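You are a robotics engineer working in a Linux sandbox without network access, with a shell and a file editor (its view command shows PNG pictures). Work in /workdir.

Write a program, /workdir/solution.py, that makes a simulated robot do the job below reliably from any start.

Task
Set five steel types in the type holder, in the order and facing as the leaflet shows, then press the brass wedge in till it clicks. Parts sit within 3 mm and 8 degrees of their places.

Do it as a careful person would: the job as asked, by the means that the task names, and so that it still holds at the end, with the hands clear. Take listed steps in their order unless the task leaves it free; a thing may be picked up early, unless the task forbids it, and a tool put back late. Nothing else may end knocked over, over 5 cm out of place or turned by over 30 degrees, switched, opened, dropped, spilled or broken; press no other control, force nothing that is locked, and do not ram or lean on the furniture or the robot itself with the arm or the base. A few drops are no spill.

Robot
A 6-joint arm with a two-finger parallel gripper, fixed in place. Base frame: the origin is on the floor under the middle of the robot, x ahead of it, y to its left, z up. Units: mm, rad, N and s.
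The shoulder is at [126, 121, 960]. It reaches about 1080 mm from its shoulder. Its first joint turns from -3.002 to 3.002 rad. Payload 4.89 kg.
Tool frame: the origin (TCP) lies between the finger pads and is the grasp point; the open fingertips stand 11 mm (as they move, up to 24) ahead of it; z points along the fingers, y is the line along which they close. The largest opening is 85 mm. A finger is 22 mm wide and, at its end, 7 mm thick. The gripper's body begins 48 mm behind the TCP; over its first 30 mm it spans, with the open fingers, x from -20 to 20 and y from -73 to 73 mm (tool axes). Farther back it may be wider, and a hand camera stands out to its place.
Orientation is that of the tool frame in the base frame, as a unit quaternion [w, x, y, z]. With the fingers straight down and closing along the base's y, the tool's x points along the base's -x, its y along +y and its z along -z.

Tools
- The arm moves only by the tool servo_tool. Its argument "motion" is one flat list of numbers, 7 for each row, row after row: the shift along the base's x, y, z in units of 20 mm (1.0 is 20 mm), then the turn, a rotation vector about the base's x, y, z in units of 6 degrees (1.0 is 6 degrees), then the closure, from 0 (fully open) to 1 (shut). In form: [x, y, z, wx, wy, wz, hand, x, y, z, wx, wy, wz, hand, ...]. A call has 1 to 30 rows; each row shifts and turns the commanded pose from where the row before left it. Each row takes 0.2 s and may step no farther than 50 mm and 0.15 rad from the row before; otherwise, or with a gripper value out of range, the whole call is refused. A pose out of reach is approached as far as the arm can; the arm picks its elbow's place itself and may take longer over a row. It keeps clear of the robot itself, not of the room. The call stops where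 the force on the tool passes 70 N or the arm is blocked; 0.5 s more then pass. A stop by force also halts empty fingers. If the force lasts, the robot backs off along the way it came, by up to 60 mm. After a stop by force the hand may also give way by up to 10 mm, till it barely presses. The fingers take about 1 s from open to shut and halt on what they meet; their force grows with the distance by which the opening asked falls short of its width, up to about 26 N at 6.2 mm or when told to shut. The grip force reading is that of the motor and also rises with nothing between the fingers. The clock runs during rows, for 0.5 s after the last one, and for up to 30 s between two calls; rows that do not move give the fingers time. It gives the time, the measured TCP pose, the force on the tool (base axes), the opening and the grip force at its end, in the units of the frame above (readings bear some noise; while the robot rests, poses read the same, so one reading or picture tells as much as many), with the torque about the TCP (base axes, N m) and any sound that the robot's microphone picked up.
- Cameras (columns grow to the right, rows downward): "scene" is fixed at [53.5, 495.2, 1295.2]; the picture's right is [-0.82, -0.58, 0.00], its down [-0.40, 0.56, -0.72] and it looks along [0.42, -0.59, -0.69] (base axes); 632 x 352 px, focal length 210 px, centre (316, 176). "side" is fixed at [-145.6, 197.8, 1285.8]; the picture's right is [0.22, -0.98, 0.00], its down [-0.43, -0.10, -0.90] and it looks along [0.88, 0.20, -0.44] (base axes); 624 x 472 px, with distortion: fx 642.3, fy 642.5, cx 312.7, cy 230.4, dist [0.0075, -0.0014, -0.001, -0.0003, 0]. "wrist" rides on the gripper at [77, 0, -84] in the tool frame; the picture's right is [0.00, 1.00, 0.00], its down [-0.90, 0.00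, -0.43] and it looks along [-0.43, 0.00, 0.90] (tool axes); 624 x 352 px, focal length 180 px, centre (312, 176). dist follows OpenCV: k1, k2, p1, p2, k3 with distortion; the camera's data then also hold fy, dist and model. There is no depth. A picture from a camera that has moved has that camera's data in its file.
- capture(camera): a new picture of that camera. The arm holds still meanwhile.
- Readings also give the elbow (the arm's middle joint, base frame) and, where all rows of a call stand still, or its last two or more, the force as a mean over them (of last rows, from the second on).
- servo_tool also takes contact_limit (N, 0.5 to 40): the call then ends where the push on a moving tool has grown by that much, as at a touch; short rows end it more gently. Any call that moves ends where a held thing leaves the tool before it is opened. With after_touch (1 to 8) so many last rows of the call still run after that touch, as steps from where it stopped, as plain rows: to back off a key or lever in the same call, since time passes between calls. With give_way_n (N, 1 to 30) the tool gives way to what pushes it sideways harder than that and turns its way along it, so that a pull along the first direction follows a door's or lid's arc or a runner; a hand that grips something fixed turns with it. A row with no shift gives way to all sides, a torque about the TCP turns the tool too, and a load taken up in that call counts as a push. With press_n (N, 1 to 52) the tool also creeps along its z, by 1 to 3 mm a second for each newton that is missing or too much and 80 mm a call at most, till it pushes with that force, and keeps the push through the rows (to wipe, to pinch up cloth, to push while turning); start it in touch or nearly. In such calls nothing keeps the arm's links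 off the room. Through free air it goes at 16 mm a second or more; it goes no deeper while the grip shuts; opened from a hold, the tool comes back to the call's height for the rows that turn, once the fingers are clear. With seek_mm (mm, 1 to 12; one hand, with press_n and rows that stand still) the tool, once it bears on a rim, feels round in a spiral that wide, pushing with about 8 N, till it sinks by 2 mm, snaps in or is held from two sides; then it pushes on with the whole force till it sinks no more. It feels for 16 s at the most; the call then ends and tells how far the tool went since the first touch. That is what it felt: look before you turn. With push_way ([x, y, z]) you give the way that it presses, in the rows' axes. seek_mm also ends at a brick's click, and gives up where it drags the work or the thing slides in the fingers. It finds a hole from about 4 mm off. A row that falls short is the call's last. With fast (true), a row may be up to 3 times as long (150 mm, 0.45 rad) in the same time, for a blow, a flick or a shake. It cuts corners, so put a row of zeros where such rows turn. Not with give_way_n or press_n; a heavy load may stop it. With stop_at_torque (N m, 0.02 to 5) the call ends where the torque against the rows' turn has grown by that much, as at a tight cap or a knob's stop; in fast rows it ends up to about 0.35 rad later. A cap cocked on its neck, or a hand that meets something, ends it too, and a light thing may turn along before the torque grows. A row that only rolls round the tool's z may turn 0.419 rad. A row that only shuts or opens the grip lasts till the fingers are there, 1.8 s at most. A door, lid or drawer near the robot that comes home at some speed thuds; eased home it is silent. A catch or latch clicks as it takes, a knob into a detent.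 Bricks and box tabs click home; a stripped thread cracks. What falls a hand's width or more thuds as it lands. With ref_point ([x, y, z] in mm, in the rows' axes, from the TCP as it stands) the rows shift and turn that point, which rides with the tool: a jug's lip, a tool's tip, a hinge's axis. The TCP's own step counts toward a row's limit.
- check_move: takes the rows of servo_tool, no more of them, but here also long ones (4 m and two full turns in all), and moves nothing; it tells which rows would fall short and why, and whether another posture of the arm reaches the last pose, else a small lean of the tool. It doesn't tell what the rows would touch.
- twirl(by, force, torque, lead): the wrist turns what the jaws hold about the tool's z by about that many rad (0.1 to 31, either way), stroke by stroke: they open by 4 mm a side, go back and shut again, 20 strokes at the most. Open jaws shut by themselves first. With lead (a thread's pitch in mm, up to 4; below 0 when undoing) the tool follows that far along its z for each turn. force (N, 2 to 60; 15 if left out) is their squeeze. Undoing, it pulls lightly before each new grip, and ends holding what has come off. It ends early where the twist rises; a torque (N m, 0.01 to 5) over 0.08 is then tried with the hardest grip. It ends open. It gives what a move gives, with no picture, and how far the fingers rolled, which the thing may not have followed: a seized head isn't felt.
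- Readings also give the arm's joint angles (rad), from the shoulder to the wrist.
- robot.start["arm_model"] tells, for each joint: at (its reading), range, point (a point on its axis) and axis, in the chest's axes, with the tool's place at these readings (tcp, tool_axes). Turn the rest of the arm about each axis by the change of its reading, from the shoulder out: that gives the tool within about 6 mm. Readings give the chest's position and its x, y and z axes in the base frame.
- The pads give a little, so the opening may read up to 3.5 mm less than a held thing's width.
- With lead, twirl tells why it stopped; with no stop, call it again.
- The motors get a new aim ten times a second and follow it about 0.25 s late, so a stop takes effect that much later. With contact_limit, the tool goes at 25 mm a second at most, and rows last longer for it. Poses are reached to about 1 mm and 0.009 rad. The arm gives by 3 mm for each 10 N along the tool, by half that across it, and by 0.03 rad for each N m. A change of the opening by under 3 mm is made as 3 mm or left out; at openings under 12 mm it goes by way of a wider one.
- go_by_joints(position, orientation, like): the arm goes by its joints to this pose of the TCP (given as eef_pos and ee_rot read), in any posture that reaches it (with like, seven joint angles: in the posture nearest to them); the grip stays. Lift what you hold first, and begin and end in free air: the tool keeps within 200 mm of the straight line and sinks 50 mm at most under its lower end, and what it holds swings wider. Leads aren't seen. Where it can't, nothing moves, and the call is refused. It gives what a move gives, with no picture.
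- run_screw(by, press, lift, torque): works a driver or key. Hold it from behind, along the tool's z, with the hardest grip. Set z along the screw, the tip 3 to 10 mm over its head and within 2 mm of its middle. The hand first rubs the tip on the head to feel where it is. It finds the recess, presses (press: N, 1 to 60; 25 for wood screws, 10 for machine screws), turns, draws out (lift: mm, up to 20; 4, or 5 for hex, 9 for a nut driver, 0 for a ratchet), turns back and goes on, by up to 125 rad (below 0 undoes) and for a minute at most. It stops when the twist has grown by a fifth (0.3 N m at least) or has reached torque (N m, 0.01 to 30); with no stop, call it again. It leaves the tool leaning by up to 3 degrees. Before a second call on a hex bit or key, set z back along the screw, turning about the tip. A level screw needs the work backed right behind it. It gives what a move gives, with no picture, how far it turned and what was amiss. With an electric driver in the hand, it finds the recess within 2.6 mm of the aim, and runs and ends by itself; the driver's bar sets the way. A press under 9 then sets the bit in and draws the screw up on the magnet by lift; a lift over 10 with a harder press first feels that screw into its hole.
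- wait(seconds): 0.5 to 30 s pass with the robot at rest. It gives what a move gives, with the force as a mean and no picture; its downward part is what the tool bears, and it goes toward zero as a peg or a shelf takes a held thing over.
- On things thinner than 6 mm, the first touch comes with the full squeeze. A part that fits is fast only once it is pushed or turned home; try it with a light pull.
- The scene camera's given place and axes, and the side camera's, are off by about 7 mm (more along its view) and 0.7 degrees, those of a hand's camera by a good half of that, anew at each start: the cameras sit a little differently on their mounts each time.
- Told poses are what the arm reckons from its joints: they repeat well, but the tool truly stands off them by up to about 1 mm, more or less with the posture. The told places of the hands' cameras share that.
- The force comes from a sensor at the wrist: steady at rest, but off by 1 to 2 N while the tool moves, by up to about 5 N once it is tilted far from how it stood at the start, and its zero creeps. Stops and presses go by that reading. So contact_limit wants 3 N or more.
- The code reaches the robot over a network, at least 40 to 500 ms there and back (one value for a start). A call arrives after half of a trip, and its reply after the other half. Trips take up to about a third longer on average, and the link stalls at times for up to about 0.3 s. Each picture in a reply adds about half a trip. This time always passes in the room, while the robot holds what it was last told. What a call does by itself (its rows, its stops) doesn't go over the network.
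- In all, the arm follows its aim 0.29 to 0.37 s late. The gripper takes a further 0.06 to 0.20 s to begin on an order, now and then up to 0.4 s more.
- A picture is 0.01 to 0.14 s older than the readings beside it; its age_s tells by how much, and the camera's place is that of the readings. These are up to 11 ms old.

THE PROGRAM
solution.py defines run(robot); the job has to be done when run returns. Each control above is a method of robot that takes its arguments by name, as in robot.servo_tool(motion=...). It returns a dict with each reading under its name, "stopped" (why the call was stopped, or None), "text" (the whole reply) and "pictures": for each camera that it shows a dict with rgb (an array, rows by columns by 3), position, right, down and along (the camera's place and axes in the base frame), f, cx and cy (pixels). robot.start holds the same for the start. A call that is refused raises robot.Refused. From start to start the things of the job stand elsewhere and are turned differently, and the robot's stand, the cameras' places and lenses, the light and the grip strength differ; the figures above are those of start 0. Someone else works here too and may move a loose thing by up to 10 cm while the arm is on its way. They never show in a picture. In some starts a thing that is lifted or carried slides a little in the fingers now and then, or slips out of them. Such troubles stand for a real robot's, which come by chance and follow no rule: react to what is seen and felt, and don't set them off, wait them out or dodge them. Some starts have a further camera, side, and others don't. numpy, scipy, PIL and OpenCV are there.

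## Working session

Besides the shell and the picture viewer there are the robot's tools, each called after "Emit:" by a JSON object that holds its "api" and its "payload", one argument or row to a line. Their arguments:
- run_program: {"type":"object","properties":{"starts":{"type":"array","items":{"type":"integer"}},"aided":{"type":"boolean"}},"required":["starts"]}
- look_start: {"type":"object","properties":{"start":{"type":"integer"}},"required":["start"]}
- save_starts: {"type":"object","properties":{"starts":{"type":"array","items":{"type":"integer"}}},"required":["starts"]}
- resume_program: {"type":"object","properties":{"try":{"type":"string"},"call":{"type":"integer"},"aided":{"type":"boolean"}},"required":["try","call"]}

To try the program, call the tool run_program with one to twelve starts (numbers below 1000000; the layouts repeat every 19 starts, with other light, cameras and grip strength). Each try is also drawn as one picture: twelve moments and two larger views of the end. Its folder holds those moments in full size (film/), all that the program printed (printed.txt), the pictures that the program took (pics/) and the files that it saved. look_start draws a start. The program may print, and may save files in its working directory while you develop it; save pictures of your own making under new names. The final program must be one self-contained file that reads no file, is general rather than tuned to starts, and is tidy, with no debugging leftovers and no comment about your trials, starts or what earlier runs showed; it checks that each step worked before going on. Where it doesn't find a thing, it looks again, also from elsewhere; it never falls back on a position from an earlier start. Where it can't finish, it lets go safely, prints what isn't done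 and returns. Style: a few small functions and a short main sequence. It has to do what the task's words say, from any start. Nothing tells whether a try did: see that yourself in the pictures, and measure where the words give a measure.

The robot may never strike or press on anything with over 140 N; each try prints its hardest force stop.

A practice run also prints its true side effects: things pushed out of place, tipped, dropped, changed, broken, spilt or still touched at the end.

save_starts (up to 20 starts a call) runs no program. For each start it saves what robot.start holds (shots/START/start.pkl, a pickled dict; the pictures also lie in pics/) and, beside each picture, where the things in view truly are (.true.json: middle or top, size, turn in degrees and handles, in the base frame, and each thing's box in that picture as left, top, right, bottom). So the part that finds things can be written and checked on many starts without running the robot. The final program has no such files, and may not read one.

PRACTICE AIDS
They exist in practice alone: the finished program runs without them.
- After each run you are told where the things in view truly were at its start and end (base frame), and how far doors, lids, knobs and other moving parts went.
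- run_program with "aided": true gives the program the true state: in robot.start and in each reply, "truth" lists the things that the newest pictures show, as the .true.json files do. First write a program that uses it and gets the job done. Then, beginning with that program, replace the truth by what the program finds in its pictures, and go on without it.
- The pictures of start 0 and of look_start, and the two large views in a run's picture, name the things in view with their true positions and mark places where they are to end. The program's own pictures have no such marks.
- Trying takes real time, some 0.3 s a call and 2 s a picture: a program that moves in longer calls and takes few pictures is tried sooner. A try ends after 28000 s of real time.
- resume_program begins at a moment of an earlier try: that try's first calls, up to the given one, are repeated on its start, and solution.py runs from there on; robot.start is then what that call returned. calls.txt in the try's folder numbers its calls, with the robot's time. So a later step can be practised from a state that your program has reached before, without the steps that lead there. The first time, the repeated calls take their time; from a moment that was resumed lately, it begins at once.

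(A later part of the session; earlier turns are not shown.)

View /workdir/runs/002_start1/pics/000_side.png

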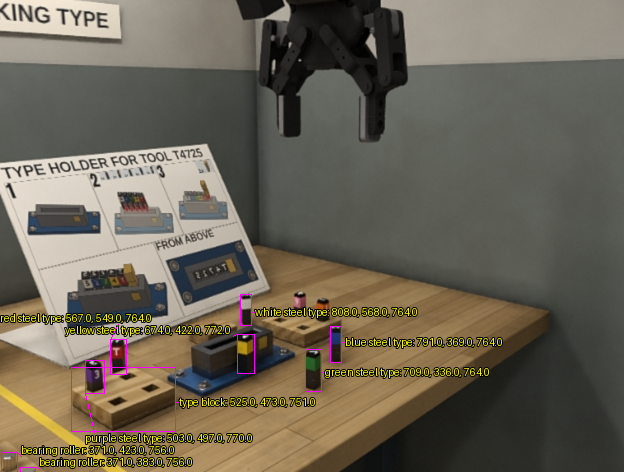

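```bash
cd /workdir; cat > /tmp/a.py <<'E'
import json,glob,pickle,numpy as np
for s in range(19):
    d=pickle.load(open(f'shots/{s}/start.pkl','rb'))
    print('==',s,d['eef_pos'],d['ee_rot'],{c:(p['rgb'].shape[:2],round(p['f']),np.round(p['position']).tolist()) for c,p in d['pictures'].items()}, d['arm_model']['point'][1], d['chest position'])
    seen={}
    for f in glob.glob(f'shots/{s}/pics/*.true.json'):
        for t in json.load(open(f))['things']:
            seen[(t['name'],tuple(t['centre']))]=t
    for k,t in sorted(seen.items()):
        print('   ',{a:b for a,b in t.items() if a!='box'})
E
python3 /tmp/a.py
```

```text
== 0 [508.0, -92.2, 1045.1] [0.0, 0.0, 1.0, 0.0] {'scene': ((352, 632), 210, [54.0, 495.0, 1295.0]), 'wrist': ((352, 624), 180, [432.0, -93.0, 1130.0]), 'side': ((472, 624), 642, [-146.0, 198.0, 1286.0])} [126.3, 121.0, 0.0] [-0.2, 0.0, 960.1]
    {'name': 'blue steel type', 'centre': [655.0, 433.0, 772.0], 'size': [14.0, 14.0, 48.0], 'yaw': -26.0, 'tilt': 0, 'foot_top_z': [748.0, 796.0]}
    {'name': 'brass wedge', 'centre': [608.0, 317.0, 747.0], 'size': [14.0, 22.0, 52.0], 'yaw': -13.0, 'tilt': 90, 'foot_top_z': [740.0, 754.0]}
    {'name': 'green steel type', 'centre': [438.0, 405.0, 764.0], 'size': [14.0, 14.0, 48.0], 'yaw': 149.0, 'tilt': 0, 'foot_top_z': [740.0, 788.0]}
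    {'name': 'red steel type', 'centre': [742.0, 282.0, 764.0], 'size': [14.0, 14.0, 48.0], 'yaw': -158.0, 'tilt': 0, 'foot_top_z': [740.0, 788.0]}
    {'name': 'white steel type', 'centre': [541.0, 253.0, 764.0], 'size': [14.0, 14.0, 48.0], 'yaw': 21.0, 'tilt': 0, 'foot_top_z': [740.0, 788.0]}
    {'name': 'yellow steel type', 'centre': [662.0, 309.0, 764.0], 'size': [14.0, 14.0, 48.0], 'yaw': -10.0, 'tilt': 0, 'foot_top_z': [740.0, 788.0]}
== 1 [586.1, 208.6, 1073.8] [0.0, 0.0, 1.0, 0.0] {'scene': ((352, 632), 218, [402.0, 645.0, 1455.0]), 'wrist': ((352, 624), 180, [509.0, 210.0, 1158.0]), 'side': ((472, 624), 642, [151.0, -164.0, 1107.0])} [40.8, 136.7, 0.0] [-0.1, -0.1, 960.1]
    {'name': 'bearing roller', 'centre': [371.0, 383.0, 756.0], 'size': [12.0, 12.0, 20.0], 'yaw': 0.0, 'tilt': 0, 'foot_top_z': [746.0, 766.0]}
    {'name': 'bearing roller', 'centre': [371.0, 423.0, 756.0], 'size': [12.0, 12.0, 20.0], 'yaw': 0.0, 'tilt': 0, 'foot_top_z': [746.0, 766.0]}
    {'name': 'blue steel type', 'centre': [791.0, 369.0, 764.0], 'size': [14.0, 14.0, 48.0], 'yaw': -136.0, 'tilt': 0, 'foot_top_z': [740.0, 788.0]}
    {'name': 'brass wedge', 'centre': [695.0, 519.0, 747.0], 'size': [14.0, 22.0, 52.0], 'yaw': -9.0, 'tilt': 90, 'foot_top_z': [740.0, 754.0]}
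    {'name': 'green steel type', 'centre': [709.0, 336.0, 764.0], 'size': [14.0, 14.0, 48.0], 'yaw': -170.0, 'tilt': 0, 'foot_top_z': [740.0, 788.0]}
    {'name': 'purple steel type', 'centre': [503.0, 497.0, 770.0], 'size': [14.0, 14.0, 48.0], 'yaw': 0.0, 'tilt': 0, 'foot_top_z': [746.0, 794.0]}
    {'name': 'red steel type', 'centre': [567.0, 549.0, 764.0], 'size': [14.0, 14.0, 48.0], 'yaw': -46.0, 'tilt': 0, 'foot_top_z': [740.0, 788.0]}
    {'name': 'type block', 'centre': [525.0, 473.0, 751.0], 'size': [84.0, 88.0, 22.0], 'yaw': 0.0, 'tilt': 0, 'foot_top_z': [740.0, 762.0]}
    {'name': 'white steel type', 'centre': [808.0, 568.0, 764.0], 'size': [14.0, 14.0, 48.0], 'yaw': 57.0, 'tilt': 0, 'foot_top_z': [740.0, 788.0]}
    {'name': 'yellow steel type', 'centre': [674.0, 422.0, 772.0], 'size': [14.0, 14.0, 48.0], 'yaw': 104.0, 'tilt': 0, 'foot_top_z': [748.0, 796.0]}
== 2 [333.1, 429.4, 1005.3] [0.0, 0.0, 1.0, 0.0] {'scene': ((352, 632), 189, [58.0, -648.0, 1296.0]), 'wrist': ((352, 624), 180, [256.0, 430.0, 1090.0]), 'side': ((472, 624), 642, [-142.0, 706.0, 1138.0])} [-32.9, 102.1, 0.0] [-0.2, -0.1, 960.0]
    {'name': 'bearing roller', 'centre': [429.0, 383.0, 756.0], 'size': [12.0, 12.0, 20.0], 'yaw': 0.0, 'tilt': 0, 'foot_top_z': [746.0, 766.0]}
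    {'name': 'bearing roller', 'centre': [429.0, 423.0, 756.0], 'size': [12.0, 12.0, 20.0], 'yaw': 0.0, 'tilt': 0, 'foot_top_z': [746.0, 766.0]}
    {'name': 'bearing roller', 'centre': [429.0, 463.0, 756.0], 'size': [12.0, 12.0, 20.0], 'yaw': 0.0, 'tilt': 0, 'foot_top_z': [746.0, 766.0]}
    {'name': 'bearing roller', 'centre': [471.0, 383.0, 756.0], 'size': [12.0, 12.0, 20.0], 'yaw': 0.0, 'tilt': 0, 'foot_top_z': [746.0, 766.0]}
    {'name': 'bearing roller', 'centre': [471.0, 423.0, 756.0], 'size': [12.0, 12.0, 20.0], 'yaw': 0.0, 'tilt': 0, 'foot_top_z': [746.0, 766.0]}
    {'name': 'bearing roller', 'centre': [471.0, 463.0, 756.0], 'size': [12.0, 12.0, 20.0], 'yaw': 0.0, 'tilt': 0, 'foot_top_z': [746.0, 766.0]}
    {'name': 'black end plate', 'centre': [435.0, 543.0, 744.0], 'size': [52.0, 52.0, 8.0], 'yaw': 180.0, 'tilt': 0, 'foot_top_z': [740.0, 748.0]}
    {'name': 'blue steel type', 'centre': [749.0, 545.0, 764.0], 'size': [14.0, 14.0, 48.0], 'yaw': 142.0, 'tilt': 0, 'foot_top_z': [740.0, 788.0]}
    {'name': 'brass cage', 'centre': [205.0, 498.0, 749.0], 'size': [45.0, 45.0, 18.0], 'yaw': 10.0, 'tilt': 0, 'foot_top_z': [740.0, 758.0]}
    {'name': 'brass wedge', 'centre': [685.0, 559.0, 747.0], 'size': [14.0, 22.0, 52.0], 'yaw': -95.0, 'tilt': 90, 'foot_top_z': [740.0, 754.0]}
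    {'name': 'flanged inner race', 'centre': [200.0, 398.0, 758.0], 'size': [52.0, 52.0, 37.0], 'yaw': 0.0, 'tilt': 0, 'foot_top_z': [740.0, 777.0]}
    {'name': 'green steel type', 'centre': [547.0, 342.0, 764.0], 'size': [14.0, 14.0, 48.0], 'yaw': 109.0, 'tilt': 0, 'foot_top_z': [740.0, 788.0]}
    {'name': 'red steel type', 'centre': [721.0, 598.0, 764.0], 'size': [14.0, 14.0, 48.0], 'yaw': -4.0, 'tilt': 0, 'foot_top_z': [740.0, 788.0]}
    {'name': 'roller block', 'centre': [450.0, 423.0, 746.0], 'size': [80.0, 116.0, 12.0], 'yaw': 0.0, 'tilt': 0, 'foot_top_z': [740.0, 752.0]}
    {'name': 'white steel type', 'centre': [880.0, 382.0, 764.0], 'size': [14.0, 14.0, 48.0], 'yaw': 140.0, 'tilt': 0, 'foot_top_z': [740.0, 788.0]}
    {'name': 'yellow steel type', 'centre': [609.0, 605.0, 764.0], 'size': [14.0, 14.0, 48.0], 'yaw': 100.0, 'tilt': 0, 'foot_top_z': [740.0, 788.0]}
== 3 [505.1, 242.2, 999.6] [0.0, 0.0, 1.0, -0.001] {'scene': ((352, 632), 219, [226.0, 648.0, 1456.0]), 'wrist': ((352, 624), 180, [429.0, 242.0, 1084.0]), 'side': ((472, 624), 627, [-155.0, 395.0, 1116.0])} [28.4, 134.3, 0.0] [0.1, -0.2, 959.9]
    {'name': 'bearing roller', 'centre': [329.0, 433.0, 756.0], 'size': [12.0, 12.0, 20.0], 'yaw': 0.0, 'tilt': 0, 'foot_top_z': [746.0, 766.0]}
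    {'name': 'bearing roller', 'centre': [329.0, 473.0, 756.0], 'size': [12.0, 12.0, 20.0], 'yaw': 0.0, 'tilt': 0, 'foot_top_z': [746.0, 766.0]}
    {'name': 'bearing roller', 'centre': [329.0, 513.0, 756.0], 'size': [12.0, 12.0, 20.0], 'yaw': 0.0, 'tilt': 0, 'foot_top_z': [746.0, 766.0]}
    {'name': 'bearing roller', 'centre': [371.0, 433.0, 756.0], 'size': [12.0, 12.0, 20.0], 'yaw': 0.0, 'tilt': 0, 'foot_top_z': [746.0, 766.0]}
    {'name': 'bearing roller', 'centre': [371.0, 473.0, 756.0], 'size': [12.0, 12.0, 20.0], 'yaw': 0.0, 'tilt': 0, 'foot_top_z': [746.0, 766.0]}
    {'name': 'bearing roller', 'centre': [371.0, 513.0, 756.0], 'size': [12.0, 12.0, 20.0], 'yaw': 0.0, 'tilt': 0, 'foot_top_z': [746.0, 766.0]}
    {'name': 'blue steel type', 'centre': [788.0, 647.0, 764.0], 'size': [14.0, 14.0, 48.0], 'yaw': 177.0, 'tilt': 0, 'foot_top_z': [740.0, 788.0]}
    {'name': 'brass wedge', 'centre': [704.0, 450.0, 750.0], 'size': [14.0, 22.0, 52.0], 'yaw': -86.0, 'tilt': 82, 'foot_top_z': [735.0, 764.0]}
    {'name': 'green steel type', 'centre': [791.0, 406.0, 764.0], 'size': [14.0, 14.0, 48.0], 'yaw': 85.0, 'tilt': 0, 'foot_top_z': [740.0, 788.0]}
    {'name': 'purple steel type', 'centre': [503.0, 547.0, 770.0], 'size': [14.0, 14.0, 48.0], 'yaw': 0.0, 'tilt': 0, 'foot_top_z': [746.0, 794.0]}
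    {'name': 'red steel type', 'centre': [800.0, 353.0, 764.0], 'size': [14.0, 14.0, 48.0], 'yaw': 11.0, 'tilt': 0, 'foot_top_z': [740.0, 788.0]}
    {'name': 'roller block', 'centre': [350.0, 473.0, 746.0], 'size': [80.0, 116.0, 12.0], 'yaw': 0.0, 'tilt': 0, 'foot_top_z': [740.0, 752.0]}
    {'name': 'type block', 'centre': [525.0, 523.0, 751.0], 'size': [84.0, 88.0, 22.0], 'yaw': 0.0, 'tilt': 0, 'foot_top_z': [740.0, 762.0]}
    {'name': 'white steel type', 'centre': [568.0, 635.0, 764.0], 'size': [14.0, 14.0, 48.0], 'yaw': -157.0, 'tilt': 0, 'foot_top_z': [740.0, 788.0]}
    {'name': 'yellow steel type', 'centre': [631.0, 618.0, 764.0], 'size': [14.0, 14.0, 48.0], 'yaw': 176.0, 'tilt': 0, 'foot_top_z': [740.0, 788.0]}
== 4 [441.7, 376.3, 1054.4] [0.0, 0.0, 1.0, 0.0] {'scene': ((352, 632), 212, [225.0, 647.0, 1455.0]), 'wrist': ((352, 624), 180, [365.0, 376.0, 1139.0]), 'side': ((472, 624), 642, [89.0, -241.0, 1150.0])} [-9.3, 119.4, 0.0] [-0.0, 0.1, 960.1]
    {'name': 'bearing roller', 'centre': [329.0, 333.0, 756.0], 'size': [12.0, 12.0, 20.0], 'yaw': 0.0, 'tilt': 0, 'foot_top_z': [746.0, 766.0]}
    {'name': 'bearing roller', 'centre': [329.0, 373.0, 756.0], 'size': [12.0, 12.0, 20.0], 'yaw': 0.0, 'tilt': 0, 'foot_top_z': [746.0, 766.0]}
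    {'name': 'bearing roller', 'centre': [329.0, 413.0, 756.0], 'size': [12.0, 12.0, 20.0], 'yaw': 0.0, 'tilt': 0, 'foot_top_z': [746.0, 766.0]}
    {'name': 'bearing roller', 'centre': [371.0, 333.0, 756.0], 'size': [12.0, 12.0, 20.0], 'yaw': 0.0, 'tilt': 0, 'foot_top_z': [746.0, 766.0]}
    {'name': 'bearing roller', 'centre': [371.0, 373.0, 756.0], 'size': [12.0, 12.0, 20.0], 'yaw': 0.0, 'tilt': 0, 'foot_top_z': [746.0, 766.0]}
    {'name': 'bearing roller', 'centre': [371.0, 413.0, 756.0], 'size': [12.0, 12.0, 20.0], 'yaw': 0.0, 'tilt': 0, 'foot_top_z': [746.0, 766.0]}
    {'name': 'black end plate', 'centre': [335.0, 493.0, 744.0], 'size': [52.0, 52.0, 8.0], 'yaw': 180.0, 'tilt': 0, 'foot_top_z': [740.0, 748.0]}
    {'name': 'blue steel type', 'centre': [719.0, 437.0, 772.0], 'size': [14.0, 14.0, 48.0], 'yaw': -146.0, 'tilt': 0, 'foot_top_z': [748.0, 796.0]}
    {'name': 'brass wedge', 'centre': [594.0, 526.0, 747.0], 'size': [14.0, 22.0, 52.0], 'yaw': -92.0, 'tilt': 90, 'foot_top_z': [740.0, 754.0]}
    {'name': 'green steel type', 'centre': [631.0, 353.0, 764.0], 'size': [14.0, 14.0, 48.0], 'yaw': 110.0, 'tilt': 0, 'foot_top_z': [740.0, 788.0]}
    {'name': 'purple steel type', 'centre': [503.0, 447.0, 770.0], 'size': [14.0, 14.0, 48.0], 'yaw': 0.0, 'tilt': 0, 'foot_top_z': [746.0, 794.0]}
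    {'name': 'red steel type', 'centre': [676.0, 293.0, 764.0], 'size': [14.0, 14.0, 48.0], 'yaw': -14.0, 'tilt': 0, 'foot_top_z': [740.0, 788.0]}
    {'name': 'roller block', 'centre': [350.0, 373.0, 746.0], 'size': [80.0, 116.0, 12.0], 'yaw': 0.0, 'tilt': 0, 'foot_top_z': [740.0, 752.0]}
    {'name': 'type block', 'centre': [525.0, 423.0, 751.0], 'size': [84.0, 88.0, 22.0], 'yaw': 0.0, 'tilt': 0, 'foot_top_z': [740.0, 762.0]}
    {'name': 'white steel type', 'centre': [581.0, 470.0, 747.0], 'size': [14.0, 14.0, 48.0], 'yaw': -95.0, 'tilt': 90, 'foot_top_z': [740.0, 754.0]}
    {'name': 'yellow steel type', 'centre': [638.0, 548.0, 764.0], 'size': [14.0, 14.0, 48.0], 'yaw': 149.0, 'tilt': 0, 'foot_top_z': [740.0, 788.0]}
== 5 [215.6, 497.3, 1017.9] [0.0, 0.0, 1.0, 0.0] {'scene': ((352, 632), 260, [224.0, -645.0, 1455.0]), 'wrist': ((352, 624), 180, [138.0, 498.0, 1102.0]), 'side': ((472, 624), 642, [-325.0, 466.0, 1109.0])} [-56.7, 73.6, 0.0] [-0.0, -0.0, 960.3]
    {'name': 'bearing roller', 'centre': [329.0, 333.0, 756.0], 'size': [12.0, 12.0, 20.0], 'yaw': 0.0, 'tilt': 0, 'foot_top_z': [746.0, 766.0]}
    {'name': 'bearing roller', 'centre': [329.0, 373.0, 756.0], 'size': [12.0, 12.0, 20.0], 'yaw': 0.0, 'tilt': 0, 'foot_top_z': [746.0, 766.0]}
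    {'name': 'bearing roller', 'centre': [329.0, 413.0, 756.0], 'size': [12.0, 12.0, 20.0], 'yaw': 0.0, 'tilt': 0, 'foot_top_z': [746.0, 766.0]}
    {'name': 'bearing roller', 'centre': [371.0, 373.0, 756.0], 'size': [12.0, 12.0, 20.0], 'yaw': 0.0, 'tilt': 0, 'foot_top_z': [746.0, 766.0]}
    {'name': 'bearing roller', 'centre': [371.0, 413.0, 756.0], 'size': [12.0, 12.0, 20.0], 'yaw': 0.0, 'tilt': 0, 'foot_top_z': [746.0, 766.0]}
    {'name': 'black end plate', 'centre': [335.0, 493.0, 744.0], 'size': [52.0, 52.0, 8.0], 'yaw': 180.0, 'tilt': 0, 'foot_top_z': [740.0, 748.0]}
    {'name': 'blue steel type', 'centre': [654.0, 497.0, 764.0], 'size': [14.0, 14.0, 48.0], 'yaw': 6.0, 'tilt': 0, 'foot_top_z': [740.0, 788.0]}
    {'name': 'brass cage', 'centre': [105.0, 448.0, 749.0], 'size': [45.0, 45.0, 18.0], 'yaw': 10.0, 'tilt': 0, 'foot_top_z': [740.0, 758.0]}
    {'name': 'brass wedge', 'centre': [604.0, 538.0, 747.0], 'size': [14.0, 22.0, 52.0], 'yaw': 15.0, 'tilt': 90, 'foot_top_z': [740.0, 754.0]}
    {'name': 'flanged inner race', 'centre': [100.0, 348.0, 758.0], 'size': [52.0, 52.0, 37.0], 'yaw': 0.0, 'tilt': 0, 'foot_top_z': [740.0, 777.0]}
    {'name': 'green steel type', 'centre': [541.0, 505.0, 764.0], 'size': [14.0, 14.0, 48.0], 'yaw': -112.0, 'tilt': 0, 'foot_top_z': [740.0, 788.0]}
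    {'name': 'leaflet', 'centre': [215.0, 677.0, 873.0], 'size': [420.0, 193.0, 265.0], 'yaw': 0.0, 'tilt': 0, 'foot_top_z': [740.0, 1005.0]}
    {'name': 'red steel type', 'centre': [442.0, 545.0, 764.0], 'size': [14.0, 14.0, 48.0], 'yaw': -135.0, 'tilt': 0, 'foot_top_z': [740.0, 788.0]}
    {'name': 'roller block', 'centre': [350.0, 373.0, 746.0], 'size': [80.0, 116.0, 12.0], 'yaw': 0.0, 'tilt': 0, 'foot_top_z': [740.0, 752.0]}
    {'name': 'white steel type', 'centre': [573.0, 233.0, 764.0], 'size': [14.0, 14.0, 48.0], 'yaw': -64.0, 'tilt': 0, 'foot_top_z': [740.0, 788.0]}
    {'name': 'yellow steel type', 'centre': [776.0, 287.0, 764.0], 'size': [14.0, 14.0, 48.0], 'yaw': 44.0, 'tilt': 0, 'foot_top_z': [740.0, 788.0]}
== 6 [565.2, 293.0, 999.7] [0.0, -0.002, 1.0, 0.0] {'scene': ((352, 632), 219, [402.0, 501.0, 1453.0]), 'wrist': ((352, 624), 180, [487.0, 292.0, 1084.0]), 'side': ((472, 624), 642, [100.0, -18.0, 1164.0])} [20.0, 132.1, 0.0] [0.1, -0.0, 960.0]
    {'name': 'bearing roller', 'centre': [429.0, 383.0, 756.0], 'size': [12.0, 12.0, 20.0], 'yaw': 0.0, 'tilt': 0, 'foot_top_z': [746.0, 766.0]}
    {'name': 'bearing roller', 'centre': [429.0, 423.0, 756.0], 'size': [12.0, 12.0, 20.0], 'yaw': 0.0, 'tilt': 0, 'foot_top_z': [746.0, 766.0]}
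    {'name': 'bearing roller', 'centre': [429.0, 463.0, 756.0], 'size': [12.0, 12.0, 20.0], 'yaw': 0.0, 'tilt': 0, 'foot_top_z': [746.0, 766.0]}
    {'name': 'bearing roller', 'centre': [471.0, 383.0, 756.0], 'size': [12.0, 12.0, 20.0], 'yaw': 0.0, 'tilt': 0, 'foot_top_z': [746.0, 766.0]}
    {'name': 'bearing roller', 'centre': [471.0, 423.0, 756.0], 'size': [12.0, 12.0, 20.0], 'yaw': 0.0, 'tilt': 0, 'foot_top_z': [746.0, 766.0]}
    {'name': 'bearing roller', 'centre': [471.0, 463.0, 756.0], 'size': [12.0, 12.0, 20.0], 'yaw': 0.0, 'tilt': 0, 'foot_top_z': [746.0, 766.0]}
    {'name': 'black end plate', 'centre': [435.0, 543.0, 744.0], 'size': [52.0, 52.0, 8.0], 'yaw': 180.0, 'tilt': 0, 'foot_top_z': [740.0, 748.0]}
    {'name': 'blue steel type', 'centre': [691.0, 529.0, 764.0], 'size': [14.0, 14.0, 48.0], 'yaw': 100.0, 'tilt': 0, 'foot_top_z': [740.0, 788.0]}
    {'name': 'brass wedge', 'centre': [588.0, 346.0, 747.0], 'size': [14.0, 22.0, 52.0], 'yaw': -117.0, 'tilt': 90, 'foot_top_z': [740.0, 754.0]}
    {'name': 'green steel type', 'centre': [743.0, 568.0, 764.0], 'size': [14.0, 14.0, 48.0], 'yaw': 96.0, 'tilt': 0, 'foot_top_z': [740.0, 788.0]}
    {'name': 'purple steel type', 'centre': [603.0, 497.0, 770.0], 'size': [14.0, 14.0, 48.0], 'yaw': 0.0, 'tilt': 0, 'foot_top_z': [746.0, 794.0]}
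    {'name': 'red steel type', 'centre': [777.0, 359.0, 764.0], 'size': [14.0, 14.0, 48.0], 'yaw': 21.0, 'tilt': 0, 'foot_top_z': [740.0, 788.0]}
< truncated lines 99-190 >
... 0, 'foot_top_z': [740.0, 788.0]}
    {'name': 'yellow steel type', 'centre': [780.0, 473.0, 764.0], 'size': [14.0, 14.0, 48.0], 'yaw': -143.0, 'tilt': 0, 'foot_top_z': [740.0, 788.0]}
== 13 [33.9, 489.9, 1092.6] [0.0, 0.001, 1.0, 0.0] {'scene': ((352, 632), 223, [221.0, 645.0, 1454.0]), 'wrist': ((352, 624), 180, [-43.0, 489.0, 1177.0]), 'side': ((472, 624), 642, [-327.0, 3.0, 1196.0])} [-74.6, 30.5, 0.0] [0.1, 0.1, 960.1]
    {'name': 'bearing roller', 'centre': [329.0, 483.0, 756.0], 'size': [12.0, 12.0, 20.0], 'yaw': 0.0, 'tilt': 0, 'foot_top_z': [746.0, 766.0]}
    {'name': 'bearing roller', 'centre': [329.0, 523.0, 756.0], 'size': [12.0, 12.0, 20.0], 'yaw': 0.0, 'tilt': 0, 'foot_top_z': [746.0, 766.0]}
    {'name': 'blue steel type', 'centre': [810.0, 682.0, 764.0], 'size': [14.0, 14.0, 48.0], 'yaw': -21.0, 'tilt': 0, 'foot_top_z': [740.0, 788.0]}
    {'name': 'brass cage', 'centre': [105.0, 598.0, 749.0], 'size': [45.0, 45.0, 18.0], 'yaw': 10.0, 'tilt': 0, 'foot_top_z': [740.0, 758.0]}
    {'name': 'brass wedge', 'centre': [508.0, 671.0, 747.0], 'size': [14.0, 22.0, 52.0], 'yaw': -166.0, 'tilt': 90, 'foot_top_z': [740.0, 754.0]}
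    {'name': 'flanged inner race', 'centre': [100.0, 498.0, 758.0], 'size': [52.0, 52.0, 37.0], 'yaw': 0.0, 'tilt': 0, 'foot_top_z': [740.0, 777.0]}
    {'name': 'green steel type', 'centre': [628.0, 651.0, 764.0], 'size': [14.0, 14.0, 48.0], 'yaw': 158.0, 'tilt': 0, 'foot_top_z': [740.0, 788.0]}
    {'name': 'red steel type', 'centre': [706.0, 480.0, 764.0], 'size': [14.0, 14.0, 48.0], 'yaw': -51.0, 'tilt': 0, 'foot_top_z': [740.0, 788.0]}
    {'name': 'steel tyre', 'centre': [20.0, 553.0, 752.0], 'size': [59.0, 59.0, 24.0], 'yaw': 0.0, 'tilt': 0, 'foot_top_z': [740.0, 763.0]}
    {'name': 'white steel type', 'centre': [574.0, 655.0, 764.0], 'size': [14.0, 14.0, 48.0], 'yaw': 176.0, 'tilt': 0, 'foot_top_z': [740.0, 788.0]}
    {'name': 'yellow steel type', 'centre': [761.0, 489.0, 764.0], 'size': [14.0, 14.0, 48.0], 'yaw': 120.0, 'tilt': 0, 'foot_top_z': [740.0, 788.0]}
== 14 [422.1, 385.6, 1017.4] [0.0, 0.001, 1.0, 0.0] {'scene': ((352, 632), 231, [48.0, -493.0, 1458.0]), 'wrist': ((352, 624), 180, [344.0, 385.0, 1102.0]), 'side': ((472, 624), 642, [-366.0, 726.0, 1357.0])} [-13.4, 116.9, 0.0] [0.0, -0.1, 960.1]
    {'name': 'bearing roller', 'centre': [279.0, 383.0, 756.0], 'size': [12.0, 12.0, 20.0], 'yaw': 0.0, 'tilt': 0, 'foot_top_z': [746.0, 766.0]}
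    {'name': 'bearing roller', 'centre': [279.0, 423.0, 756.0], 'size': [12.0, 12.0, 20.0], 'yaw': 0.0, 'tilt': 0, 'foot_top_z': [746.0, 766.0]}
    {'name': 'bearing roller', 'centre': [279.0, 463.0, 756.0], 'size': [12.0, 12.0, 20.0], 'yaw': 0.0, 'tilt': 0, 'foot_top_z': [746.0, 766.0]}
    {'name': 'bearing roller', 'centre': [321.0, 383.0, 756.0], 'size': [12.0, 12.0, 20.0], 'yaw': 0.0, 'tilt': 0, 'foot_top_z': [746.0, 766.0]}
    {'name': 'bearing roller', 'centre': [321.0, 423.0, 756.0], 'size': [12.0, 12.0, 20.0], 'yaw': 0.0, 'tilt': 0, 'foot_top_z': [746.0, 766.0]}
    {'name': 'bearing roller', 'centre': [321.0, 463.0, 756.0], 'size': [12.0, 12.0, 20.0], 'yaw': 0.0, 'tilt': 0, 'foot_top_z': [746.0, 766.0]}
    {'name': 'black end plate', 'centre': [285.0, 543.0, 744.0], 'size': [52.0, 52.0, 8.0], 'yaw': 180.0, 'tilt': 0, 'foot_top_z': [740.0, 748.0]}
    {'name': 'blue steel type', 'centre': [708.0, 368.0, 764.0], 'size': [14.0, 14.0, 48.0], 'yaw': -72.0, 'tilt': 0, 'foot_top_z': [740.0, 788.0]}
    {'name': 'brass wedge', 'centre': [574.0, 349.0, 747.0], 'size': [14.0, 22.0, 52.0], 'yaw': -43.0, 'tilt': 90, 'foot_top_z': [740.0, 754.0]}
    {'name': 'green steel type', 'centre': [460.0, 563.0, 764.0], 'size': [14.0, 14.0, 48.0], 'yaw': 50.0, 'tilt': 0, 'foot_top_z': [740.0, 788.0]}
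    {'name': 'purple steel type', 'centre': [453.0, 497.0, 770.0], 'size': [14.0, 14.0, 48.0], 'yaw': 0.0, 'tilt': 0, 'foot_top_z': [746.0, 794.0]}
    {'name': 'red steel type', 'centre': [694.0, 381.0, 747.0], 'size': [14.0, 14.0, 48.0], 'yaw': 58.0, 'tilt': 90, 'foot_top_z': [740.0, 754.0]}
    {'name': 'roller block', 'centre': [300.0, 423.0, 746.0], 'size': [80.0, 116.0, 12.0], 'yaw': 0.0, 'tilt': 0, 'foot_top_z': [740.0, 752.0]}
    {'name': 'type block', 'centre': [475.0, 473.0, 751.0], 'size': [84.0, 88.0, 22.0], 'yaw': 0.0, 'tilt': 0, 'foot_top_z': [740.0, 762.0]}
    {'name': 'white steel type', 'centre': [491.0, 385.0, 764.0], 'size': [14.0, 14.0, 48.0], 'yaw': 105.0, 'tilt': 0, 'foot_top_z': [740.0, 788.0]}
    {'name': 'yellow steel type', 'centre': [616.0, 552.0, 764.0], 'size': [14.0, 14.0, 48.0], 'yaw': 152.0, 'tilt': 0, 'foot_top_z': [740.0, 788.0]}
== 15 [288.2, 355.5, 1026.0] [0.0, 0.0, 1.0, -0.001] {'scene': ((352, 632), 287, [402.0, 645.0, 1294.0]), 'wrist': ((352, 624), 180, [211.0, 356.0, 1110.0]), 'side': ((472, 624), 642, [-106.0, -75.0, 1167.0])} [-26.6, 107.4, 0.0] [-0.0, 0.0, 960.1]
    {'name': 'bearing roller', 'centre': [379.0, 333.0, 756.0], 'size': [12.0, 12.0, 20.0], 'yaw': 0.0, 'tilt': 0, 'foot_top_z': [746.0, 766.0]}
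    {'name': 'bearing roller', 'centre': [379.0, 373.0, 756.0], 'size': [12.0, 12.0, 20.0], 'yaw': 0.0, 'tilt': 0, 'foot_top_z': [746.0, 766.0]}
    {'name': 'bearing roller', 'centre': [379.0, 413.0, 756.0], 'size': [12.0, 12.0, 20.0], 'yaw': 0.0, 'tilt': 0, 'foot_top_z': [746.0, 766.0]}
    {'name': 'bearing roller', 'centre': [421.0, 333.0, 756.0], 'size': [12.0, 12.0, 20.0], 'yaw': 0.0, 'tilt': 0, 'foot_top_z': [746.0, 766.0]}
    {'name': 'bearing roller', 'centre': [421.0, 373.0, 756.0], 'size': [12.0, 12.0, 20.0], 'yaw': 0.0, 'tilt': 0, 'foot_top_z': [746.0, 766.0]}
    {'name': 'bearing roller', 'centre': [421.0, 413.0, 756.0], 'size': [12.0, 12.0, 20.0], 'yaw': 0.0, 'tilt': 0, 'foot_top_z': [746.0, 766.0]}
    {'name': 'black end plate', 'centre': [385.0, 493.0, 744.0], 'size': [52.0, 52.0, 8.0], 'yaw': 180.0, 'tilt': 0, 'foot_top_z': [740.0, 748.0]}
    {'name': 'blue steel type', 'centre': [917.0, 500.0, 764.0], 'size': [14.0, 14.0, 48.0], 'yaw': -143.0, 'tilt': 0, 'foot_top_z': [740.0, 788.0]}
    {'name': 'brass cage', 'centre': [155.0, 448.0, 749.0], 'size': [45.0, 45.0, 18.0], 'yaw': 10.0, 'tilt': 0, 'foot_top_z': [740.0, 758.0]}
    {'name': 'brass wedge', 'centre': [749.0, 283.0, 747.0], 'size': [14.0, 22.0, 52.0], 'yaw': 75.0, 'tilt': 90, 'foot_top_z': [740.0, 754.0]}
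    {'name': 'flanged inner race', 'centre': [150.0, 348.0, 758.0], 'size': [52.0, 52.0, 37.0], 'yaw': 0.0, 'tilt': 0, 'foot_top_z': [740.0, 777.0]}
    {'name': 'green steel type', 'centre': [678.0, 502.0, 764.0], 'size': [14.0, 14.0, 48.0], 'yaw': 18.0, 'tilt': 0, 'foot_top_z': [740.0, 788.0]}
    {'name': 'red steel type', 'centre': [717.0, 498.0, 764.0], 'size': [14.0, 14.0, 48.0], 'yaw': -102.0, 'tilt': 0, 'foot_top_z': [740.0, 788.0]}
    {'name': 'roller block', 'centre': [400.0, 373.0, 746.0], 'size': [80.0, 116.0, 12.0], 'yaw': 0.0, 'tilt': 0, 'foot_top_z': [740.0, 752.0]}
    {'name': 'white steel type', 'centre': [610.0, 311.0, 764.0], 'size': [14.0, 14.0, 48.0], 'yaw': -155.0, 'tilt': 0, 'foot_top_z': [740.0, 788.0]}
    {'name': 'yellow steel type', 'centre': [814.0, 251.0, 764.0], 'size': [14.0, 14.0, 48.0], 'yaw': 66.0, 'tilt': 0, 'foot_top_z': [740.0, 788.0]}
== 16 [282.7, 326.6, 994.4] [0.0, -0.001, 1.0, 0.001] {'scene': ((352, 632), 259, [53.0, 649.0, 1453.0]), 'wrist': ((352, 624), 180, [207.0, 327.0, 1078.0]), 'side': ((472, 624), 642, [-239.0, 617.0, 1121.0])} [-20.8, 111.9, 0.0] [-0.0, -0.2, 960.1]
    {'name': 'bearing roller', 'centre': [279.0, 433.0, 756.0], 'size': [12.0, 12.0, 20.0], 'yaw': 0.0, 'tilt': 0, 'foot_top_z': [746.0, 766.0]}
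    {'name': 'bearing roller', 'centre': [279.0, 473.0, 756.0], 'size': [12.0, 12.0, 20.0], 'yaw': 0.0, 'tilt': 0, 'foot_top_z': [746.0, 766.0]}
    {'name': 'bearing roller', 'centre': [279.0, 513.0, 756.0], 'size': [12.0, 12.0, 20.0], 'yaw': 0.0, 'tilt': 0, 'foot_top_z': [746.0, 766.0]}
    {'name': 'bearing roller', 'centre': [321.0, 433.0, 756.0], 'size': [12.0, 12.0, 20.0], 'yaw': 0.0, 'tilt': 0, 'foot_top_z': [746.0, 766.0]}
    {'name': 'bearing roller', 'centre': [321.0, 473.0, 756.0], 'size': [12.0, 12.0, 20.0], 'yaw': 0.0, 'tilt': 0, 'foot_top_z': [746.0, 766.0]}
    {'name': 'bearing roller', 'centre': [321.0, 513.0, 756.0], 'size': [12.0, 12.0, 20.0], 'yaw': 0.0, 'tilt': 0, 'foot_top_z': [746.0, 766.0]}
    {'name': 'black end plate', 'centre': [285.0, 593.0, 744.0], 'size': [52.0, 52.0, 8.0], 'yaw': 180.0, 'tilt': 0, 'foot_top_z': [740.0, 748.0]}
    {'name': 'blue steel type', 'centre': [511.0, 598.0, 764.0], 'size': [14.0, 14.0, 48.0], 'yaw': -102.0, 'tilt': 0, 'foot_top_z': [740.0, 788.0]}
    {'name': 'brass wedge', 'centre': [640.0, 367.0, 747.0], 'size': [14.0, 22.0, 52.0], 'yaw': 74.0, 'tilt': 90, 'foot_top_z': [740.0, 754.0]}
    {'name': 'flanged inner race', 'centre': [50.0, 448.0, 758.0], 'size': [52.0, 52.0, 37.0], 'yaw': 0.0, 'tilt': 0, 'foot_top_z': [740.0, 777.0]}
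    {'name': 'green steel type', 'centre': [602.0, 583.0, 764.0], 'size': [14.0, 14.0, 48.0], 'yaw': 64.0, 'tilt': 0, 'foot_top_z': [740.0, 788.0]}
    {'name': 'purple steel type', 'centre': [453.0, 547.0, 770.0], 'size': [14.0, 14.0, 48.0], 'yaw': 0.0, 'tilt': 0, 'foot_top_z': [746.0, 794.0]}
    {'name': 'red steel type', 'centre': [523.0, 354.0, 764.0], 'size': [14.0, 14.0, 48.0], 'yaw': 134.0, 'tilt': 0, 'foot_top_z': [740.0, 788.0]}
    {'name': 'roller block', 'centre': [300.0, 473.0, 746.0], 'size': [80.0, 116.0, 12.0], 'yaw': 0.0, 'tilt': 0, 'foot_top_z': [740.0, 752.0]}
    {'name': 'white steel type', 'centre': [694.0, 396.0, 764.0], 'size': [14.0, 14.0, 48.0], 'yaw': -52.0, 'tilt': 0, 'foot_top_z': [740.0, 788.0]}
    {'name': 'yellow steel type', 'centre': [740.0, 625.0, 764.0], 'size': [14.0, 14.0, 48.0], 'yaw': 39.0, 'tilt': 0, 'foot_top_z': [740.0, 788.0]}
== 17 [273.9, 424.7, 1023.2] [-0.001, 0.001, 1.0, 0.0] {'scene': ((352, 632), 243, [55.0, 650.0, 1454.0]), 'wrist': ((352, 624), 180, [196.0, 424.0, 1108.0]), 'side': ((472, 624), 642, [-3.0, -253.0, 1212.0])} [-40.7, 94.3, 0.0] [-0.1, 0.1, 960.1]
    {'name': 'bearing roller', 'centre': [429.0, 383.0, 756.0], 'size': [12.0, 12.0, 20.0], 'yaw': 0.0, 'tilt': 0, 'foot_top_z': [746.0, 766.0]}
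    {'name': 'bearing roller', 'centre': [429.0, 423.0, 756.0], 'size': [12.0, 12.0, 20.0], 'yaw': 0.0, 'tilt': 0, 'foot_top_z': [746.0, 766.0]}
    {'name': 'bearing roller', 'centre': [429.0, 463.0, 756.0], 'size': [12.0, 12.0, 20.0], 'yaw': 0.0, 'tilt': 0, 'foot_top_z': [746.0, 766.0]}
    {'name': 'bearing roller', 'centre': [471.0, 383.0, 756.0], 'size': [12.0, 12.0, 20.0], 'yaw': 0.0, 'tilt': 0, 'foot_top_z': [746.0, 766.0]}
    {'name': 'bearing roller', 'centre': [471.0, 423.0, 756.0], 'size': [12.0, 12.0, 20.0], 'yaw': 0.0, 'tilt': 0, 'foot_top_z': [746.0, 766.0]}
    {'name': 'bearing roller', 'centre': [471.0, 463.0, 756.0], 'size': [12.0, 12.0, 20.0], 'yaw': 0.0, 'tilt': 0, 'foot_top_z': [746.0, 766.0]}
    {'name': 'blue steel type', 'centre': [741.0, 350.0, 764.0], 'size': [14.0, 14.0, 48.0], 'yaw': 5.0, 'tilt': 0, 'foot_top_z': [740.0, 788.0]}
    {'name': 'brass cage', 'centre': [205.0, 498.0, 749.0], 'size': [45.0, 45.0, 18.0], 'yaw': 10.0, 'tilt': 0, 'foot_top_z': [740.0, 758.0]}
    {'name': 'brass wedge', 'centre': [729.0, 568.0, 747.0], 'size': [14.0, 22.0, 52.0], 'yaw': -81.0, 'tilt': 90, 'foot_top_z': [740.0, 754.0]}
    {'name': 'flanged inner race', 'centre': [200.0, 398.0, 758.0], 'size': [52.0, 52.0, 37.0], 'yaw': 0.0, 'tilt': 0, 'foot_top_z': [740.0, 777.0]}
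    {'name': 'green steel type', 'centre': [621.0, 321.0, 764.0], 'size': [14.0, 14.0, 48.0], 'yaw': -24.0, 'tilt': 0, 'foot_top_z': [740.0, 788.0]}
    {'name': 'red steel type', 'centre': [560.0, 525.0, 764.0], 'size': [14.0, 14.0, 48.0], 'yaw': -81.0, 'tilt': 0, 'foot_top_z': [740.0, 788.0]}
    {'name': 'roller block', 'centre': [450.0, 423.0, 746.0], 'size': [80.0, 116.0, 12.0], 'yaw': 0.0, 'tilt': 0, 'foot_top_z': [740.0, 752.0]}
    {'name': 'steel tyre', 'centre': [120.0, 453.0, 752.0], 'size': [59.0, 59.0, 24.0], 'yaw': 0.0, 'tilt': 0, 'foot_top_z': [740.0, 763.0]}
    {'name': 'white steel type', 'centre': [772.0, 528.0, 764.0], 'size': [14.0, 14.0, 48.0], 'yaw': 39.0, 'tilt': 0, 'foot_top_z': [740.0, 788.0]}
    {'name': 'yellow steel type', 'centre': [647.0, 579.0, 764.0], 'size': [14.0, 14.0, 48.0], 'yaw': 112.0, 'tilt': 0, 'foot_top_z': [740.0, 788.0]}
== 18 [410.5, 436.3, 1051.5] [0.001, 0.001, 1.0, 0.0] {'scene': ((352, 632), 223, [55.0, -645.0, 1456.0]), 'wrist': ((352, 624), 180, [332.0, 437.0, 1136.0]), 'side': ((472, 624), 629, [1072.0, -180.0, 1083.0])} [-23.8, 109.6, 0.0] [0.0, -0.1, 960.0]
    {'name': 'bearing roller', 'centre': [329.0, 483.0, 756.0], 'size': [12.0, 12.0, 20.0], 'yaw': 0.0, 'tilt': 0, 'foot_top_z': [746.0, 766.0]}
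    {'name': 'bearing roller', 'centre': [329.0, 523.0, 756.0], 'size': [12.0, 12.0, 20.0], 'yaw': 0.0, 'tilt': 0, 'foot_top_z': [746.0, 766.0]}
    {'name': 'bearing roller', 'centre': [329.0, 563.0, 756.0], 'size': [12.0, 12.0, 20.0], 'yaw': 0.0, 'tilt': 0, 'foot_top_z': [746.0, 766.0]}
    {'name': 'bearing roller', 'centre': [371.0, 483.0, 756.0], 'size': [12.0, 12.0, 20.0], 'yaw': 0.0, 'tilt': 0, 'foot_top_z': [746.0, 766.0]}
    {'name': 'bearing roller', 'centre': [371.0, 523.0, 756.0], 'size': [12.0, 12.0, 20.0], 'yaw': 0.0, 'tilt': 0, 'foot_top_z': [746.0, 766.0]}
    {'name': 'bearing roller', 'centre': [371.0, 563.0, 756.0], 'size': [12.0, 12.0, 20.0], 'yaw': 0.0, 'tilt': 0, 'foot_top_z': [746.0, 766.0]}
    {'name': 'black end plate', 'centre': [335.0, 643.0, 744.0], 'size': [52.0, 52.0, 8.0], 'yaw': 180.0, 'tilt': 0, 'foot_top_z': [740.0, 748.0]}
    {'name': 'blue steel type', 'centre': [516.0, 723.0, 764.0], 'size': [14.0, 14.0, 48.0], 'yaw': -16.0, 'tilt': 0, 'foot_top_z': [740.0, 788.0]}
    {'name': 'brass wedge', 'centre': [775.0, 387.0, 747.0], 'size': [14.0, 22.0, 52.0], 'yaw': -140.0, 'tilt': 90, 'foot_top_z': [740.0, 754.0]}
    {'name': 'green steel type', 'centre': [740.0, 463.0, 764.0], 'size': [14.0, 14.0, 48.0], 'yaw': 81.0, 'tilt': 0, 'foot_top_z': [740.0, 788.0]}
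    {'name': 'purple steel type', 'centre': [503.0, 597.0, 770.0], 'size': [14.0, 14.0, 48.0], 'yaw': 0.0, 'tilt': 0, 'foot_top_z': [746.0, 794.0]}
    {'name': 'red steel type', 'centre': [439.0, 581.0, 764.0], 'size': [14.0, 14.0, 48.0], 'yaw': 156.0, 'tilt': 0, 'foot_top_z': [740.0, 788.0]}
    {'name': 'roller block', 'centre': [350.0, 523.0, 746.0], 'size': [80.0, 116.0, 12.0], 'yaw': 0.0, 'tilt': 0, 'foot_top_z': [740.0, 752.0]}
    {'name': 'type block', 'centre': [525.0, 573.0, 751.0], 'size': [84.0, 88.0, 22.0], 'yaw': 0.0, 'tilt': 0, 'foot_top_z': [740.0, 762.0]}
    {'name': 'white steel type', 'centre': [628.0, 670.0, 764.0], 'size': [14.0, 14.0, 48.0], 'yaw': -112.0, 'tilt': 0, 'foot_top_z': [740.0, 788.0]}
    {'name': 'yellow steel type', 'centre': [907.0, 420.0, 764.0], 'size': [14.0, 14.0, 48.0], 'yaw': 17.0, 'tilt': 0, 'foot_top_z': [740.0, 788.0]}
```

```bash
cd /workdir; mkdir -p v; cat > /tmp/b.py <<'E'
import cv2,numpy as np
for cam in ['side','scene','wrist']:
  for g in range(0,19,6):
    ims=[]
    for s in range(g,min(g+6,19)):
        im=cv2.imread(f'shots/{s}/pics/000_{cam}.png')
        c=np.zeros((480,640,3),np.uint8)
        if im is not None: c[:im.shape[0],:im.shape[1]]=im[:480,:640]
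        cv2.putText(c,str(s),(5,25),0,1,(0,0,255),2)
        ims.append(c if cam=='side' else c[:360])
    while len(ims)<6: ims.append(ims[0]*0)
    cv2.imwrite(f'v/{cam}_{g}.png',np.vstack([np.hstack(ims[:3]),np.hstack(ims[3:])]))
E
python3 /tmp/b.py
```

```text
(no output)
```

```bash
cd /workdir; cat > /tmp/a.py <<'E'
import json,glob,pickle,numpy as np
for s in range(19):
    d=pickle.load(open(f'shots/{s}/start.pkl','rb'))
    seen={}
    for f in glob.glob(f'shots/{s}/pics/*.true.json'):
        for t in json.load(open(f))['things']:
            seen[(t['name'],tuple(t['centre']))]=t
    o=[]
    for k,t in sorted(seen.items()):
        n=t['name']
        if any(w in n for w in ['type','wedge','roller block','leaflet']) and 'purple' not in n:
            o.append(f"{n[:6]}{tuple(int(v) for v in t['centre'])}y{int(t['yaw'])}"+(f"T{t['tilt']}" if t['tilt'] else ''))
    print(s,list(d['pictures']),' '.join(o).replace(', ',','))
E
python3 /tmp/a.py
```

```text
0 ['scene', 'wrist', 'side'] blue s(655,433,772)y-26 brass (608,317,747)y-13T90 green (438,405,764)y149 red st(742,282,764)y-158 white (541,253,764)y21 yellow(662,309,764)y-10
1 ['scene', 'wrist', 'side'] blue s(791,369,764)y-136 brass (695,519,747)y-9T90 green (709,336,764)y-170 red st(567,549,764)y-46 type b(525,473,751)y0 white (808,568,764)y57 yellow(674,422,772)y104
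2 ['scene', 'wrist', 'side'] blue s(749,545,764)y142 brass (685,559,747)y-95T90 green (547,342,764)y109 red st(721,598,764)y-4 roller(450,423,746)y0 white (880,382,764)y140 yellow(609,605,764)y100
3 ['scene', 'wrist', 'side'] blue s(788,647,764)y177 brass (704,450,750)y-86T82 green (791,406,764)y85 red st(800,353,764)y11 roller(350,473,746)y0 type b(525,523,751)y0 white (568,635,764)y-157 yellow(631,618,764)y176
4 ['scene', 'wrist', 'side'] blue s(719,437,772)y-146 brass (594,526,747)y-92T90 green (631,353,764)y110 red st(676,293,764)y-14 roller(350,373,746)y0 type b(525,423,751)y0 white (581,470,747)y-95T90 yellow(638,548,764)y149
5 ['scene', 'wrist', 'side'] blue s(654,497,764)y6 brass (604,538,747)y15T90 green (541,505,764)y-112 leafle(215,677,873)y0 red st(442,545,764)y-135 roller(350,373,746)y0 white (573,233,764)y-64 yellow(776,287,764)y44
6 ['scene', 'wrist', 'side'] blue s(691,529,764)y100 brass (588,346,747)y-117T90 green (743,568,764)y96 red st(777,359,764)y21 roller(450,423,746)y0 type b(625,473,751)y0 white (805,419,772)y77 yellow(750,614,764)y-14
7 ['scene', 'wrist', 'side'] blue s(702,380,764)y-160 brass (441,561,747)y-102T90 green (612,588,764)y-156 leafle(165,727,873)y0 red st(491,556,764)y99 roller(300,423,746)y0 white (637,517,747)y104T90 yellow(545,308,764)y-177
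8 ['scene', 'wrist', 'side'] blue s(637,175,764)y119 brass (691,379,747)y31T90 green (670,320,764)y2 red st(580,196,764)y-156 roller(370,511,746)y-45 type b(529,423,751)y-45 white (802,294,764)y-141 yellow(633,399,764)y157
9 ['scene', 'wrist', 'side'] blue s(674,496,764)y-68 brass (899,508,747)y90T90 green (623,305,764)y-5 red st(442,393,764)y-6 roller(350,373,746)y0 type b(525,423,751)y0 white (614,496,764)y119 yellow(872,319,764)y6
10 ['scene', 'wrist', 'side'] blue s(372,-647,772)y130 brass (546,-628,747)y-44T90 green (437,-669,772)y-94 red st(264,-748,764)y-130 roller(373,-350,746)y-90 type b(423,-525,751)y-90 white (488,-602,764)y-69 yellow(346,-803,764)y39
11 ['scene', 'wrist', 'side'] blue s(531,614,764)y128 brass (662,410,747)y103T90 green (666,661,764)y-28 red st(800,598,764)y1 white (769,384,764)y-53 yellow(602,598,764)y35
12 ['scene', 'wrist', 'side'] blue s(618,425,764)y-42 brass (536,678,747)y-74T90 green (606,690,764)y-141 red st(653,635,764)y-132 roller(400,523,746)y0 white (652,456,764)y47 yellow(780,473,764)y-143
13 ['scene', 'wrist', 'side'] blue s(810,682,764)y-21 brass (508,671,747)y-166T90 green (628,651,764)y158 red st(706,480,764)y-51 white (574,655,764)y176 yellow(761,489,764)y120
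14 ['scene', 'wrist', 'side'] blue s(708,368,764)y-72 brass (574,349,747)y-43T90 green (460,563,764)y50 red st(694,381,747)y58T90 roller(300,423,746)y0 type b(475,473,751)y0 white (491,385,764)y105 yellow(616,552,764)y152
15 ['scene', 'wrist', 'side'] blue s(917,500,764)y-143 brass (749,283,747)y75T90 green (678,502,764)y18 red st(717,498,764)y-102 roller(400,373,746)y0 white (610,311,764)y-155 yellow(814,251,764)y66
16 ['scene', 'wrist', 'side'] blue s(511,598,764)y-102 brass (640,367,747)y74T90 green (602,583,764)y64 red st(523,354,764)y134 roller(300,473,746)y0 white (694,396,764)y-52 yellow(740,625,764)y39
17 ['scene', 'wrist', 'side'] blue s(741,350,764)y5 brass (729,568,747)y-81T90 green (621,321,764)y-24 red st(560,525,764)y-81 roller(450,423,746)y0 white (772,528,764)y39 yellow(647,579,764)y112
18 ['scene', 'wrist', 'side'] blue s(516,723,764)y-16 brass (775,387,747)y-140T90 green (740,463,764)y81 red st(439,581,764)y156 roller(350,523,746)y0 type b(525,573,751)y0 white (628,670,764)y-112 yellow(907,420,764)y17
```

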